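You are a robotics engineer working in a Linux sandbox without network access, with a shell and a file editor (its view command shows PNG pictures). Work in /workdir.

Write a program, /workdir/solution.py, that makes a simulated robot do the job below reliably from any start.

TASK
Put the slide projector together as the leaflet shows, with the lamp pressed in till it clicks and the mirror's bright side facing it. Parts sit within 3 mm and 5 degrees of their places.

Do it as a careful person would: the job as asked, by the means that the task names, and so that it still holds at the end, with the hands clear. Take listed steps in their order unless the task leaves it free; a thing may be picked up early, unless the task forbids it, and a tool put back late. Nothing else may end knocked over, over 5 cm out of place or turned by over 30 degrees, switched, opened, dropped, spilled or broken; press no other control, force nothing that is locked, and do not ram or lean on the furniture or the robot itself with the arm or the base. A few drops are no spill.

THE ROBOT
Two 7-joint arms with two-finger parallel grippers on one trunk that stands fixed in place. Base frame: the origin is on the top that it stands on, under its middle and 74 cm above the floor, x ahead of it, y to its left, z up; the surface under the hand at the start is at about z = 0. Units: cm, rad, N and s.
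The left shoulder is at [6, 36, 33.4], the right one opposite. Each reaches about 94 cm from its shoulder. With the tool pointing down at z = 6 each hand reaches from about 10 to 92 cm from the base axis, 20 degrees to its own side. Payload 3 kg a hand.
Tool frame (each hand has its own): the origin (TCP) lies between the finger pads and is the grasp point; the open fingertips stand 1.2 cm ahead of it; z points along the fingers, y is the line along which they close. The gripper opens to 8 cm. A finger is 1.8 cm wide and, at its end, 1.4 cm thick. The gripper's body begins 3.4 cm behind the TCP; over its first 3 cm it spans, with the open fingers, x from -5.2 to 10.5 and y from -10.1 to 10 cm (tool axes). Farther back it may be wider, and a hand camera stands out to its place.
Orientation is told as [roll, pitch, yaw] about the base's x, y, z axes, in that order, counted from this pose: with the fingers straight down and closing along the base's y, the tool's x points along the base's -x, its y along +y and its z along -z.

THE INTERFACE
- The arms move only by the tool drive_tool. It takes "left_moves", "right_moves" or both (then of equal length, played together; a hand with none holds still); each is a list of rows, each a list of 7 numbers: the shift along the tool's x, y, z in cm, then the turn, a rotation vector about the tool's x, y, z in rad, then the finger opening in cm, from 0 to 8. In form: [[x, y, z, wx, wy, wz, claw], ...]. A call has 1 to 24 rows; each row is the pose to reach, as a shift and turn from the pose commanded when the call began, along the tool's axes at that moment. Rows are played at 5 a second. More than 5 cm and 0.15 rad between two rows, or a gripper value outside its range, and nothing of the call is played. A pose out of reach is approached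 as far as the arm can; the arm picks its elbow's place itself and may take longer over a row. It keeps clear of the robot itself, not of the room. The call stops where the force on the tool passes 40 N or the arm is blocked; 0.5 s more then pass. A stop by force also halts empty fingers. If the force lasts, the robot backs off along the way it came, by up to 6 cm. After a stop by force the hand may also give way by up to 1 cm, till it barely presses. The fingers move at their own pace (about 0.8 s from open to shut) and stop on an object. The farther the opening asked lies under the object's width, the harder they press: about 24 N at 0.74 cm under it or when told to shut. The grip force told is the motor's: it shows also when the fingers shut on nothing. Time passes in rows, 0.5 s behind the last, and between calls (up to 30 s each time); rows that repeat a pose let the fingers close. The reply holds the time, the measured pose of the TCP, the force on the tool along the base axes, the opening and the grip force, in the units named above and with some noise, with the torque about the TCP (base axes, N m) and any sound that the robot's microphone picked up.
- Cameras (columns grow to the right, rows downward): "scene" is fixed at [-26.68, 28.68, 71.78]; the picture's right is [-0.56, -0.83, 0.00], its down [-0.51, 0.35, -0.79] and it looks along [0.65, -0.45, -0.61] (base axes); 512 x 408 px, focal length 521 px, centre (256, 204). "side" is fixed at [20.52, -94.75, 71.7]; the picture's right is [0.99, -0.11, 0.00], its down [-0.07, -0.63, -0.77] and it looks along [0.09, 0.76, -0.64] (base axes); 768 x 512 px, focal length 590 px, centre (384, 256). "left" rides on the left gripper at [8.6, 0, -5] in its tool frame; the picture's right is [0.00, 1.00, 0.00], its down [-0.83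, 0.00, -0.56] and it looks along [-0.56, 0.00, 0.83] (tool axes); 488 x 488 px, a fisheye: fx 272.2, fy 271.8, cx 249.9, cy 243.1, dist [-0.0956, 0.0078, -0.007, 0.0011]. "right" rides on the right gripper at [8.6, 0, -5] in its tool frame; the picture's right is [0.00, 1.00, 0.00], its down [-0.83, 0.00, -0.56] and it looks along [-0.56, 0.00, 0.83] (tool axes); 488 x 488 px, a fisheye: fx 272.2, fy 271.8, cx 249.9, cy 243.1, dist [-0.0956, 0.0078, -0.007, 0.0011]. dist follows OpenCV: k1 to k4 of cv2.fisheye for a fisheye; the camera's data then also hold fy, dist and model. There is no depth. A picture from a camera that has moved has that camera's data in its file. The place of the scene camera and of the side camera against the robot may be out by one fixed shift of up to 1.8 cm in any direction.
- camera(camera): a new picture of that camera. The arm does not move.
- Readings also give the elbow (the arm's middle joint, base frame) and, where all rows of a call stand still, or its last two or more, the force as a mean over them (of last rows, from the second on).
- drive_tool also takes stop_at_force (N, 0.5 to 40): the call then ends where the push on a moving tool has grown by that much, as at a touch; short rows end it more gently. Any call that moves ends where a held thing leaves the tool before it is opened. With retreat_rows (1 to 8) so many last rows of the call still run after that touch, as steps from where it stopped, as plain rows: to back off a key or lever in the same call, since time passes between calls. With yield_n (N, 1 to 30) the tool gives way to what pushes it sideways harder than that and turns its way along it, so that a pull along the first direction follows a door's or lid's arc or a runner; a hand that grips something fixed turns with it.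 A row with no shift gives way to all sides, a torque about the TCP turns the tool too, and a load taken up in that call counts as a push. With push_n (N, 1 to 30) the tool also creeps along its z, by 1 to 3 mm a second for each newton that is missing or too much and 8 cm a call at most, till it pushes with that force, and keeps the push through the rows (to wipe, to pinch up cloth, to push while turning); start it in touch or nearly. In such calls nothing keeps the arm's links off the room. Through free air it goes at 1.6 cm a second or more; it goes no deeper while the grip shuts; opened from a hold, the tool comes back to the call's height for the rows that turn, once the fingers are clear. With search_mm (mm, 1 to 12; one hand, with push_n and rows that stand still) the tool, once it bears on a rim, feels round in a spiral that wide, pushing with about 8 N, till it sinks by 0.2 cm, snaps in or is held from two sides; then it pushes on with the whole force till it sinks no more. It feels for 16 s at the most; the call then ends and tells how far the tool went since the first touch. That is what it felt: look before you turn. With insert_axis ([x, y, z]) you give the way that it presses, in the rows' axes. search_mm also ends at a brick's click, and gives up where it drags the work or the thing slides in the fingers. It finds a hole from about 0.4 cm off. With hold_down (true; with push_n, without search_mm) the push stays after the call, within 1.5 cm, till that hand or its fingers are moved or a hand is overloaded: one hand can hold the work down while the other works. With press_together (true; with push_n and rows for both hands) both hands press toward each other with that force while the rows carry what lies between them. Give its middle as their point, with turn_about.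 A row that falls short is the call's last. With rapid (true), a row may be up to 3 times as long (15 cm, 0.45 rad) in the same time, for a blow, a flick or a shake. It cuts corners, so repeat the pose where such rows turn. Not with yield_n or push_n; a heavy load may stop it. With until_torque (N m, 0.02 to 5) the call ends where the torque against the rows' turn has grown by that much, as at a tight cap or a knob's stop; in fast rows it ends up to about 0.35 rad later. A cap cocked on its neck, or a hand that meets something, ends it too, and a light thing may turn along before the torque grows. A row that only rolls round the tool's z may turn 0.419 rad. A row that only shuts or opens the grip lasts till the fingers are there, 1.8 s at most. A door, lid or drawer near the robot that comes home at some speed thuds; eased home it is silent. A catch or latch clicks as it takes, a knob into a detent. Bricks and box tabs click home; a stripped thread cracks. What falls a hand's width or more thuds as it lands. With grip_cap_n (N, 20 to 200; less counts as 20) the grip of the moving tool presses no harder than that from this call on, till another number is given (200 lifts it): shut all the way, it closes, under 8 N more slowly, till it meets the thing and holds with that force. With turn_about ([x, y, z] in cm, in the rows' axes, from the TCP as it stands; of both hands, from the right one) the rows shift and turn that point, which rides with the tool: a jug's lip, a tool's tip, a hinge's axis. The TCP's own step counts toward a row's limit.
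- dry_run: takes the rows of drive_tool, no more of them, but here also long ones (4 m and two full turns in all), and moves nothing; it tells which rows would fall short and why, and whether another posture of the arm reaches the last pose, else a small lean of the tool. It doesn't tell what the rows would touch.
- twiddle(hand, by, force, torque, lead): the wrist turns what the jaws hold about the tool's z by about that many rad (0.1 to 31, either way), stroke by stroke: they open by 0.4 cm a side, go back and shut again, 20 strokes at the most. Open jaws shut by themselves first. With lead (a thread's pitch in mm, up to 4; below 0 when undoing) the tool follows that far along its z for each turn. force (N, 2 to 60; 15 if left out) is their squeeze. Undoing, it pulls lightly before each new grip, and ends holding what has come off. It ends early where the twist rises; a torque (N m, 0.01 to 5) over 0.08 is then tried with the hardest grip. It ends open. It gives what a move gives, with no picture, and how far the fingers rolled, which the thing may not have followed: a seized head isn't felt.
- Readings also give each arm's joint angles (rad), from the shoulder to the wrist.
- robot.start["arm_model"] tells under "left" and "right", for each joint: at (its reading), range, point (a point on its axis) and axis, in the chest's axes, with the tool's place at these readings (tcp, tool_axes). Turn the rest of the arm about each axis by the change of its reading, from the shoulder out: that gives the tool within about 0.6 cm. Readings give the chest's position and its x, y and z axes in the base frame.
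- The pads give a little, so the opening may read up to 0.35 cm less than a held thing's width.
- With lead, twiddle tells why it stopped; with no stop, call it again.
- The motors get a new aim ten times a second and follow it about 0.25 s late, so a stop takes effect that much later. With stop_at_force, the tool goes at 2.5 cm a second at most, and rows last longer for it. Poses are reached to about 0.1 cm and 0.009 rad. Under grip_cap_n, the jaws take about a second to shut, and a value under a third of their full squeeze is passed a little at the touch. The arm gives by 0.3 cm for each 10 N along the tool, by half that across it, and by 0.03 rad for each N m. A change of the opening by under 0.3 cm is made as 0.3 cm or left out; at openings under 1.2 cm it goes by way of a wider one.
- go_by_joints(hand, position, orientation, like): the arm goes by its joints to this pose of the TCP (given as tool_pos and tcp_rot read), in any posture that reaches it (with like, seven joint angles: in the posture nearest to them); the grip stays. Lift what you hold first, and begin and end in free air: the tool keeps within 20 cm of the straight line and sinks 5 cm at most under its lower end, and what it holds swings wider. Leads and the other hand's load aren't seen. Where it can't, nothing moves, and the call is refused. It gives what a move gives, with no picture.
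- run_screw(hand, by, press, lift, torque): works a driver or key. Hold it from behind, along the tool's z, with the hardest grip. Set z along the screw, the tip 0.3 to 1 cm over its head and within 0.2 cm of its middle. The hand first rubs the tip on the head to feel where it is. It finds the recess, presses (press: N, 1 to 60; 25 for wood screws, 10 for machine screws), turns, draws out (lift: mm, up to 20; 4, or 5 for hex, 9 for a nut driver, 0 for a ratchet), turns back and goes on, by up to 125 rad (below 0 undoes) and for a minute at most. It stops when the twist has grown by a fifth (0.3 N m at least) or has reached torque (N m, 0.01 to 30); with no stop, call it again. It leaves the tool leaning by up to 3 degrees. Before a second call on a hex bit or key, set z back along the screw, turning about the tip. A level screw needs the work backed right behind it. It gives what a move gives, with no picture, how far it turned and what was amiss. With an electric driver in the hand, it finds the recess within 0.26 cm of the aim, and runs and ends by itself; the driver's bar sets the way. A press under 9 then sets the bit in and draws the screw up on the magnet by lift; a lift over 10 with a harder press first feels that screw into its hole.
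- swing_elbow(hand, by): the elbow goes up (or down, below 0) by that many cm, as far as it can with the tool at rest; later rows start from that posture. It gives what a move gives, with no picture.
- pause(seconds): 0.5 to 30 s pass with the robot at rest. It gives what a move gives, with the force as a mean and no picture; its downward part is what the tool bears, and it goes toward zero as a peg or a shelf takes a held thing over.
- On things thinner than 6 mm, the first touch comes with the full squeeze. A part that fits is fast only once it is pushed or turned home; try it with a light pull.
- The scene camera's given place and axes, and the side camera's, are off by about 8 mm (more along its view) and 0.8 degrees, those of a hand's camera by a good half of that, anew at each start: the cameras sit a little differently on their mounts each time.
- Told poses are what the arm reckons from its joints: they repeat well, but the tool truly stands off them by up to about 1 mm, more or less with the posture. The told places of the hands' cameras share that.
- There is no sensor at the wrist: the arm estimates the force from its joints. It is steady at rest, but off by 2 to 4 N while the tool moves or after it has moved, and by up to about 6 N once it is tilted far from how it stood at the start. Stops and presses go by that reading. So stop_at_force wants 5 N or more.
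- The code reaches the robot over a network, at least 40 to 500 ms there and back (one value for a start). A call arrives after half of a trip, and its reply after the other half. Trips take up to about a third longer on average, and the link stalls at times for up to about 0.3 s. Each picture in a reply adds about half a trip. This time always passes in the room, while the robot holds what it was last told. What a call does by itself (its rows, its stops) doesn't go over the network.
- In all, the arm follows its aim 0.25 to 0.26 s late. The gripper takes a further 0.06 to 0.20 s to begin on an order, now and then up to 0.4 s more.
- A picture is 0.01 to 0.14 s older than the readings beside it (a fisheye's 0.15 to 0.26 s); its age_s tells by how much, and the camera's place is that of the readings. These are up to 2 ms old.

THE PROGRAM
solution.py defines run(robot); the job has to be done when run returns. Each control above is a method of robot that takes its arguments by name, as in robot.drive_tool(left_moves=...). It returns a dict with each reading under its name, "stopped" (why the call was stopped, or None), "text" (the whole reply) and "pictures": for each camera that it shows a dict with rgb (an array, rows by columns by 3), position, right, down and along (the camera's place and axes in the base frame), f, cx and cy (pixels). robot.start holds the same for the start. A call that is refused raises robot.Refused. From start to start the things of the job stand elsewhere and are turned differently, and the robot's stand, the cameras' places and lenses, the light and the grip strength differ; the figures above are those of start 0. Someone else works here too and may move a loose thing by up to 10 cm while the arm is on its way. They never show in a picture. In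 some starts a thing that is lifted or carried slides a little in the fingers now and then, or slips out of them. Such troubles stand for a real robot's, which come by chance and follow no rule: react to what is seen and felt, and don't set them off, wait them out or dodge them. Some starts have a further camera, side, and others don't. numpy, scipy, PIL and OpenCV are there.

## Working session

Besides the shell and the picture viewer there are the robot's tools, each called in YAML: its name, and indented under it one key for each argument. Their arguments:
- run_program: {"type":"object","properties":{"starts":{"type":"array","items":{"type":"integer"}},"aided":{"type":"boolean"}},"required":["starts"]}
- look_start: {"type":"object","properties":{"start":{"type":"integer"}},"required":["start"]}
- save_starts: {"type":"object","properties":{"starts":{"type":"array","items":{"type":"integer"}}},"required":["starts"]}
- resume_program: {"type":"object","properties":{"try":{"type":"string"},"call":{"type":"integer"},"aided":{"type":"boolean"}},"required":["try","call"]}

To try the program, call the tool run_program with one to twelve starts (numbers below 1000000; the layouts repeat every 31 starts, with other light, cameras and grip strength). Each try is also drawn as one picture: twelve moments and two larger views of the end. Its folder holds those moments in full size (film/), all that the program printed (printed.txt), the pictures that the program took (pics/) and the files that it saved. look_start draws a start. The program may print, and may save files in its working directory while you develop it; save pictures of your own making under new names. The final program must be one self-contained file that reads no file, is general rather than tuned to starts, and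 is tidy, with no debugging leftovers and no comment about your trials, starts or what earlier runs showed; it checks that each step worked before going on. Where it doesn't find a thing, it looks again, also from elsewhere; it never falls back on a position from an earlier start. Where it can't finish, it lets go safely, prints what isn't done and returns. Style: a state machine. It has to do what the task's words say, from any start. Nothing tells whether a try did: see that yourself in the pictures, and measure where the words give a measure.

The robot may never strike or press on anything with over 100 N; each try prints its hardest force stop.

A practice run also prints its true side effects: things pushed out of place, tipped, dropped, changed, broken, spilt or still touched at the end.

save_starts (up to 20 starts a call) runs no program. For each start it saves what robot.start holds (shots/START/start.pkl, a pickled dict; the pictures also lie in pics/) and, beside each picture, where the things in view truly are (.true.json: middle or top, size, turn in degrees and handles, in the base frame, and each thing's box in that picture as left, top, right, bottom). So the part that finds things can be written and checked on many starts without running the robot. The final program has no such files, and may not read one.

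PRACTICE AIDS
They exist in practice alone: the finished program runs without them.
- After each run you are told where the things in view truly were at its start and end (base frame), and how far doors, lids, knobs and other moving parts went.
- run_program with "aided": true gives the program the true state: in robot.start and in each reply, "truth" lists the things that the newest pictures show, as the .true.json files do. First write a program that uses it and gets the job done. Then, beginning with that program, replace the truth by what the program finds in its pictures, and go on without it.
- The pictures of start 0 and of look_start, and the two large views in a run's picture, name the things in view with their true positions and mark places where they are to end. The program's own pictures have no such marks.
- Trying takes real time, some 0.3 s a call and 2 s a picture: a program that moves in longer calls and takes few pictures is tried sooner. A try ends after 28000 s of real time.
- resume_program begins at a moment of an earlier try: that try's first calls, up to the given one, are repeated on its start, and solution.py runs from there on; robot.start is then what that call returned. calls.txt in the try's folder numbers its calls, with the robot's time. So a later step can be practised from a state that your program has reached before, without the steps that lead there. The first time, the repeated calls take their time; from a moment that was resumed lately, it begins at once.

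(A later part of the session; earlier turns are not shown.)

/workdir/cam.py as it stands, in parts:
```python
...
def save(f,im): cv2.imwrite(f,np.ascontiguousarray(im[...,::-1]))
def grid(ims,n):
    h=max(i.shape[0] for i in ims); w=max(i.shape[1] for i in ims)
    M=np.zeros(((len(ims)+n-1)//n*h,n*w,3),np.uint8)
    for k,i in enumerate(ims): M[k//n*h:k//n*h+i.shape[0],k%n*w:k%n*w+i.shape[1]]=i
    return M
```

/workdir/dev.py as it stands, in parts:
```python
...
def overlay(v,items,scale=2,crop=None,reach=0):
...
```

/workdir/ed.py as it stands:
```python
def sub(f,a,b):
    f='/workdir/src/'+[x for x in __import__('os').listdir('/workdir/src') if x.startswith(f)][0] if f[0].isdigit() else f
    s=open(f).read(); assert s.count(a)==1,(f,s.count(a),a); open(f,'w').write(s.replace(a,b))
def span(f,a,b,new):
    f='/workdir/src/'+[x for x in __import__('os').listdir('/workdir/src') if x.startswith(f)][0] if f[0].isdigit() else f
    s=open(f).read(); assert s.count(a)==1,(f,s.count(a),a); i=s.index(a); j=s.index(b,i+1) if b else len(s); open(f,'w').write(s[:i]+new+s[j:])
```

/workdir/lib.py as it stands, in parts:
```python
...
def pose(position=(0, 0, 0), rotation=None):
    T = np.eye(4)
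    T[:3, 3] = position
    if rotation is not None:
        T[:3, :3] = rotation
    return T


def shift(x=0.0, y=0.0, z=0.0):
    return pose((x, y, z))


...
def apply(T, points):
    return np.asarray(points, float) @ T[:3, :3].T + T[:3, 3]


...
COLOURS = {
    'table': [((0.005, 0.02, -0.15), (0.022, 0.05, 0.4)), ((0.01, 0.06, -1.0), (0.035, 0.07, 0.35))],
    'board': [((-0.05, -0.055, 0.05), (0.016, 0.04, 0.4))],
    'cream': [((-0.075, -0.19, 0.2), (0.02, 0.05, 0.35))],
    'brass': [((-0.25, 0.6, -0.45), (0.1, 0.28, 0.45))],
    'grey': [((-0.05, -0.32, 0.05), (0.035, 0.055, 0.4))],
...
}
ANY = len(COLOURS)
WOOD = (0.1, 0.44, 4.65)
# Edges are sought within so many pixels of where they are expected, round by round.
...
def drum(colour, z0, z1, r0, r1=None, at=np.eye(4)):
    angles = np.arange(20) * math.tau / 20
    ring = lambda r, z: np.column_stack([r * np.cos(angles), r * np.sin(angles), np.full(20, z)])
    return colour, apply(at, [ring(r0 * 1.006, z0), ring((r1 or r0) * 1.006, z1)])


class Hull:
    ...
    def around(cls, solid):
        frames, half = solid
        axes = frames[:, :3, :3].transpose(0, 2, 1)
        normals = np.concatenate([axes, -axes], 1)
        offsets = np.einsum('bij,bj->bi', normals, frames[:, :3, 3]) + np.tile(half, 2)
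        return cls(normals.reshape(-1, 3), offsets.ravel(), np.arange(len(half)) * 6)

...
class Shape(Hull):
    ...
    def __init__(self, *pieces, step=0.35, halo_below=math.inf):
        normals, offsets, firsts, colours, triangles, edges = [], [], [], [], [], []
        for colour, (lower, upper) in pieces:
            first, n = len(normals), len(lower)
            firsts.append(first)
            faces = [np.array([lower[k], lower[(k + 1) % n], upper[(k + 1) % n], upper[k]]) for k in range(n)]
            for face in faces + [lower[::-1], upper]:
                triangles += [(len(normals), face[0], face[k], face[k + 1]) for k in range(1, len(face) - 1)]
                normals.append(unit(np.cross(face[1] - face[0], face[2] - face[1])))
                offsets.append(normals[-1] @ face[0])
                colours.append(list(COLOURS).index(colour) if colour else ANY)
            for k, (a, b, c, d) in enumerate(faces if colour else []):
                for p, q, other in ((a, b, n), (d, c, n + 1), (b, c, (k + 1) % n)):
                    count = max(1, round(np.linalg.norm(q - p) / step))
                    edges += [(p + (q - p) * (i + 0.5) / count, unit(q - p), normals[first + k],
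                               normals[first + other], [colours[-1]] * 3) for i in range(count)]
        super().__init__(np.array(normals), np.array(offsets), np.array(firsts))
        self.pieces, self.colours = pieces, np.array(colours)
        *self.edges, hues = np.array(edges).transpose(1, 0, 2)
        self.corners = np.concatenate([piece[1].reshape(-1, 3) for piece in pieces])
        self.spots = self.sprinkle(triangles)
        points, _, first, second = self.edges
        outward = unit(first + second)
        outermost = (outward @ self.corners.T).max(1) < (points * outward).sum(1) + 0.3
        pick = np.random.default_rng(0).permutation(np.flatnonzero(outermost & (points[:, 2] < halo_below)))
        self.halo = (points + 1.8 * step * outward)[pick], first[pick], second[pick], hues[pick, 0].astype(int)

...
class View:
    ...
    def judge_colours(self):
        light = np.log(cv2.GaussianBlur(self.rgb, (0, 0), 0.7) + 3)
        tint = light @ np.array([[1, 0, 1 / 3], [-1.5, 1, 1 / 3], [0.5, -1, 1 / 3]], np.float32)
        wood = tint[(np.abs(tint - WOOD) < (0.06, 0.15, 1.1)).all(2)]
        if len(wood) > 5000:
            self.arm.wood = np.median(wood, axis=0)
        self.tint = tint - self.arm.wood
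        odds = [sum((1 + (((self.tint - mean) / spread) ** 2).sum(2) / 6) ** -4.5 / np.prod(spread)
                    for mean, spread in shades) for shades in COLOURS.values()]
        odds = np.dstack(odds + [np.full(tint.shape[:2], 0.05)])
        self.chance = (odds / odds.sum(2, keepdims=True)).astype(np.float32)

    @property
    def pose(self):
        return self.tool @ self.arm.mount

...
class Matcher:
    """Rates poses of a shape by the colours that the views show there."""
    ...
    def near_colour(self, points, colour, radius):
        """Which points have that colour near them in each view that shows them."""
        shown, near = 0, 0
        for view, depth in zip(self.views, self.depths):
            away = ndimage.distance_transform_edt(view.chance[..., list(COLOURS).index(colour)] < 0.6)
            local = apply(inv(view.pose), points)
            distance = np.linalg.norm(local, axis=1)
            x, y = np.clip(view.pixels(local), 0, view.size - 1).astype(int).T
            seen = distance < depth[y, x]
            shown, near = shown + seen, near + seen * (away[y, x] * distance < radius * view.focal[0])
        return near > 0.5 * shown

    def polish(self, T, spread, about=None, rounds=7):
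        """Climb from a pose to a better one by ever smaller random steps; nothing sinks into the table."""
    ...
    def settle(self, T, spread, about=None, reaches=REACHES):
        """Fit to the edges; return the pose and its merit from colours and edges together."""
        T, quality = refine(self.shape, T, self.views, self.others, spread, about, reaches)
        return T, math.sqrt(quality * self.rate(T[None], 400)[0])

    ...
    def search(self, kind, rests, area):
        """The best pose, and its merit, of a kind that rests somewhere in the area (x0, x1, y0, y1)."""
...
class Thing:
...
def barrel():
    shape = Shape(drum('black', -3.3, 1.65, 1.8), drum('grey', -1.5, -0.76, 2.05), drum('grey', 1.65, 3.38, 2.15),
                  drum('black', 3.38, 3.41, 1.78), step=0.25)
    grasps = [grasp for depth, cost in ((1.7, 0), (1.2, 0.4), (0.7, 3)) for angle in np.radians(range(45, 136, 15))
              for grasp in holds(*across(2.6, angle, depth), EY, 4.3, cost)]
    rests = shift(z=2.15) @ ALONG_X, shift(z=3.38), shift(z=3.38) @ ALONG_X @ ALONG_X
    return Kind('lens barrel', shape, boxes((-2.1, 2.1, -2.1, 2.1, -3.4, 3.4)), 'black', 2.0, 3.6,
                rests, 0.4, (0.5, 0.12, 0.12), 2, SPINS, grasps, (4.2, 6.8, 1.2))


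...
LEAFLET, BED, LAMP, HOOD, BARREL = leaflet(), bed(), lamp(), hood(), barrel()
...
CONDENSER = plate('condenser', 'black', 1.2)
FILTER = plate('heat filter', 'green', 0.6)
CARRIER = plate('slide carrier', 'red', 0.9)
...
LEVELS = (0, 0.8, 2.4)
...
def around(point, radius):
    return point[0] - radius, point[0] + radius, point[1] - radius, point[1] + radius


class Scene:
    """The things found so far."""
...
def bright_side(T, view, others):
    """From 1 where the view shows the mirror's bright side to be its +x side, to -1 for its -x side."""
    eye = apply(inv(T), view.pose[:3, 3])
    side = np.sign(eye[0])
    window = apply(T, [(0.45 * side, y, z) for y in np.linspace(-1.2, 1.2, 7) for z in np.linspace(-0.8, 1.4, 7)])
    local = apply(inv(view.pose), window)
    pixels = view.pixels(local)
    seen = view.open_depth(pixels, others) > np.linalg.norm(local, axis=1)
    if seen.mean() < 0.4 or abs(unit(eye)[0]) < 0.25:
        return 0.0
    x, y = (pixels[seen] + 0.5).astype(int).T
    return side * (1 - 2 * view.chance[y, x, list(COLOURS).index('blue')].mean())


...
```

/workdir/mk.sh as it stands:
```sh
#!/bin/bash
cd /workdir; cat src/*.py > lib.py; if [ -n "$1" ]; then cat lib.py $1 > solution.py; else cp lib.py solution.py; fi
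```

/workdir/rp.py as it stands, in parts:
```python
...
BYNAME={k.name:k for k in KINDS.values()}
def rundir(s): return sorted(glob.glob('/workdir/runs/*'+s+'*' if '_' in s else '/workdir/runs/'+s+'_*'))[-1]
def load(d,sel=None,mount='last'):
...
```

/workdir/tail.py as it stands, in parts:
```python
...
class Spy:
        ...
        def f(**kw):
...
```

```bash
cd /workdir && grep -n "COLOURS\|ANY\b" src/*.py dev.py | cut -c1-170; cat > /tmp/p.py <<'EOF'
import sys; sys.path.insert(0,'/workdir')
from ed import *
sub('20',"""ANY = len(COLOURS)
""","""# The channels of a judged picture: the colours, any other colour, and a lens, which looks black or blue.
HUES = [*COLOURS, None, 'lens']
ANY = HUES.index(None)
""")
sub('20',"list(COLOURS).index(colour) if colour else ANY","HUES.index(colour)")
sub('20',"list(COLOURS).index(colour)] < 0.6","HUES.index(colour)] < 0.6")
sub('28',"list(COLOURS).index('blue')","HUES.index('blue')")
sub('20',"""        self.chance = (odds / odds.sum(2, keepdims=True)).astype(np.float32)
""","""        chance = (odds / odds.sum(2, keepdims=True)).astype(np.float32)
        self.chance = np.dstack([chance, chance[..., HUES.index('black')] + chance[..., HUES.index('blue')]])
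""")
sub('25',"""drum('black', 3.38, 3.41, 1.78), step=0.25)""","""drum('lens', 3.38, 3.41, 1.78), drum('lens', -3.33, -3.3, 1.45), step=0.25)""")
sub('25',"""-3.4, 3.4)), 'black', 2.0, 3.6,""","""-3.4, 3.4)), 'lens', 2.0, 3.6,""")
EOF
python /tmp/p.py && ./mk.sh tail.py; cat > e25.py <<'EOF'
from rp import *
np.set_printoptions(precision=2,suppress=True,linewidth=200)
CASES=[('032_start1',BARREL,[90,91,100],(24.6,-27.1,3.4)),('032_start8',BARREL,[60,61,162],(60.1,16.9,3.4)),('032_start2',CONDENSER,[42,43],(32.3,-25.3,4.8)),
 ('032_start3',FILTER,[35,36,37],(35.2,-8.5,2.1)),('032_start0',CONDENSER,[24,25],(26.5,-1.4,2.3)),('032_start4',CARRIER,[67,68],(27.1,1.3,2.3)),('032_start5',CONDENSER,[40,41],(48.9,-2.6,1.3)),
 ('032_start5',HOOD,[63,64],(48.6,-43.1,3.9)),('031_start71',BARREL,[71,72,73],(24.9,-35.7,7.2))]
def wide(m,T):
    spread=np.array([0.8,0.8,1.2,0.3,0.3,0.2])
    starts=[m.polish(T,spread,rounds=11) for _ in range(6)]
    return [m.settle(S,0.25*spread) for S in starts]
def mid(kind,T): return apply(T,(0,0,{HOOD:1.1,BARREL:0,LAMP:0}.get(kind,.5)))
ims=[]
for run,kind,sel,c in CASES:
    A,V=load(rundir(run),sel); S=Scene()
    others=[t for t in V[0].things if not(t.kind is kind and not t.fitted and np.linalg.norm(t.pose[:3,3]-c)<6)]
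    for vs in(V[:1],V[:2]):
        S.things=list(others); t=time.time(); rests=[shift(z=l)@r for r in kind.rests for l in (*LEVELS,4.7)]
        T,merit=Matcher(kind.shape,vs,others).search(kind,rests,around(c,24))
        print(run,kind.name,len(vs),'search %.2f'%merit,T is not None and mid(kind,T)-c,'%.1fs'%(time.time()-t))
    if T is None: continue
    m=Matcher(kind.shape,V,others); t=time.time(); fits=wide(m,T); T2,q=max(fits,key=lambda f:f[1])
    print('    wide',np.array([f[1] for f in fits]),mid(kind,T2)-c,'tilt %.0f'%np.degrees(np.arccos(T2[2,2])),'%.1fs'%(time.time()-t))
    for v in V[:2]: ims.append(overlay(v,[Thing(kind,T2)],2,(np.array(c),75)))
save('view/sheet.png',grid(ims,6))
EOF
OMP_NUM_THREADS=1 python e25.py
```

```text
src/20_vision.py:6:COLOURS = {
src/20_vision.py:17:ANY = len(COLOURS)
src/20_vision.py:72:                colours.append(list(COLOURS).index(colour) if colour else ANY)
src/20_vision.py:99:        keep = (np.maximum.reduceat(outside, self.firsts, axis=1).min(1) > 0) & (self.colours[plane] != ANY)
src/20_vision.py:125:                    for mean, spread in shades) for shades in COLOURS.values()]
src/20_vision.py:209:        keep &= (colour_a != ANY) & (colour_b != ANY)
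src/20_vision.py:298:            away = ndimage.distance_transform_edt(view.chance[..., list(COLOURS).index(colour)] < 0.6)
src/28_scene.py:136:    return side * (1 - 2 * view.chance[y, x, list(COLOURS).index('blue')].mean())
032_start1 lens barrel 1 search 0.32 [ 0.71 -0.25  1.97] 1.7s
032_start1 lens barrel 2 search 0.36 [ 0.18 -0.06  1.05] 2.3s
    wide [0.41 0.4  0.4  0.4  0.4  0.39] [0.01 0.08 0.18] tilt 179 1.3s
032_start8 lens barrel 1 search 0.68 [-0.22 -0.    0.15] 2.5s
032_start8 lens barrel 2 search 0.54 [-0.08  0.01  0.06] 3.5s
    wide [0.5  0.5  0.5  0.5  0.5  0.48] [-0.02 -0.03 -0.14] tilt 0 1.1s
032_start2 condenser 1 search 0.46 [1.26 0.25 0.88] 3.0s
032_start2 condenser 2 search 0.42 [ 0.22 -0.14  0.41] 5.2s
    wide [0.52 0.51 0.54 0.48 0.52 0.43] [ 0.02  0.06 -0.11] tilt 62 0.7s
032_start3 heat filter 1 search 0.76 [ 0.04 -0.48 -1.06] 0.8s
032_start3 heat filter 2 search 0.73 [ 0.15 -0.5  -1.58] 1.4s
    wide [0.56 0.76 0.57 0.56 0.76 0.56] [ 0.04 -0.01  0.04] tilt 56 1.0s
032_start0 condenser 1 search 0.52 [-0.07 -1.2  -0.6 ] 2.9s
032_start0 condenser 2 search 0.53 [ 0.03  0.01 -0.58] 5.8s
    wide [0.55 0.55 0.54 0.54 0.55 0.55] [ 0.02 -0.05 -0.33] tilt 97 0.7s
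032_start4 slide carrier 1 search 0.60 [ 0.11  0.03 -0.81] 1.0s
032_start4 slide carrier 2 search 0.55 [ 0.07 -0.04 -0.64] 1.9s
    wide [0.76 0.75 0.75 0.75 0.75 0.76] [-0.03 -0.01 -0.2 ] tilt 74 0.8s
032_start5 condenser 1 search 0.69 [ 0.19 -0.02  0.42] 2.3s
032_start5 condenser 2 search 0.57 [ 0.16 -0.01  0.34] 5.0s
    wide [0.68 0.69 0.68 0.67 0.68 0.67] [ 0.07 -0.04 -0.1 ] tilt 103 0.7s
032_start5 hood 1 search 0.61 [0.05 0.21 0.64] 2.0s
032_start5 hood 2 search 0.58 [0.03 0.15 0.34] 3.6s
    wide [0.53 0.53 0.52 0.53 0.53 0.53] [0.19 0.25 0.67] tilt 97 0.8s
031_start71 lens barrel 1 search 0.44 [-1.24  1.02 -2.56] 1.8s
031_start71 lens barrel 2 search 0.43 [-0.17  0.22 -0.19] 3.3s
    wide [0.47 0.47 0.47 0.47 0.47 0.47] [-0.08  0.02 -0.06] tilt 72 1.4s
```

```bash
cd /workdir && ls && wc -l src/*.py && cat mk.sh && cat ed.py
```

```text
ba.py
base.py
c1.py
c2.py
c3.py
c4.py
c5.py
c6.py
c7.py
cal0_left.npy
cal0_left2.npy
cal0_right.npy
cam.py
data.py
dev.py
dr.py
drop_part.py
e1.npy
e1.py
e1.txt
e10.py
e11.py
e12.py
e13.py
e14.py
e15.py
e16.py
e17.py
e18.py
e19.py
e2.py
e20.py
e21.py
e22.py
e23.py
e24.py
e25.py
e3.py
e4.py
e5.py
e6.py
e7.py
e8.py
e9.py
ed.py
exp1.py
exp2.py
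exp3.py
exp4.py
exp5.py
expbase.py
fit.pkl
fitlab.py
gs.py
kin0.py
lay.pkl
lay.py
lg.sh
lib.py
log.txt
ls_true.py
mk.sh
mounts.pkl
o0.txt
o1.txt
p1.py
p2.py
p3.py
p4.py
p5.py
pics
probe.py
probe_rows.pkl
r1.py
raw.py
recal.py
rp.py
runs
sheet.py
shots
solution.py
src
src_old1
src_old2
src_old3
src_old4
src_old5
st.py
st2.py
start0
sts.py
sv.py
t1.py
t10.py
t11.py
t12.py
t2.py
t3.py
t4.py
t5.py
t6.py
t7.py
t8.py
t9.py
tail.py
tail_d.py
tail_fake.py
tail_t.py
tail_x.py
tints.pkl
tints2.pkl
tk.py
top.py
tp.py
unused.py
variants.py
view
xs.py
  169 src/00_head.py
  122 src/10_kin.py
  367 src/20_vision.py
  197 src/25_things.py
  138 src/28_scene.py
  293 src/30_arm.py
  152 src/35_plan.py
  479 src/40_job.py
 1917 total
#!/bin/bash
cd /workdir; cat src/*.py > lib.py; if [ -n "$1" ]; then cat lib.py $1 > solution.py; else cp lib.py solution.py; fi
def sub(f,a,b):
    f='/workdir/src/'+[x for x in __import__('os').listdir('/workdir/src') if x.startswith(f)][0] if f[0].isdigit() else f
    s=open(f).read(); assert s.count(a)==1,(f,s.count(a),a); open(f,'w').write(s.replace(a,b))
def span(f,a,b,new):
    f='/workdir/src/'+[x for x in __import__('os').listdir('/workdir/src') if x.startswith(f)][0] if f[0].isdigit() else f
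    s=open(f).read(); assert s.count(a)==1,(f,s.count(a),a); i=s.index(a); j=s.index(b,i+1) if b else len(s); open(f,'w').write(s[:i]+new+s[j:])
```

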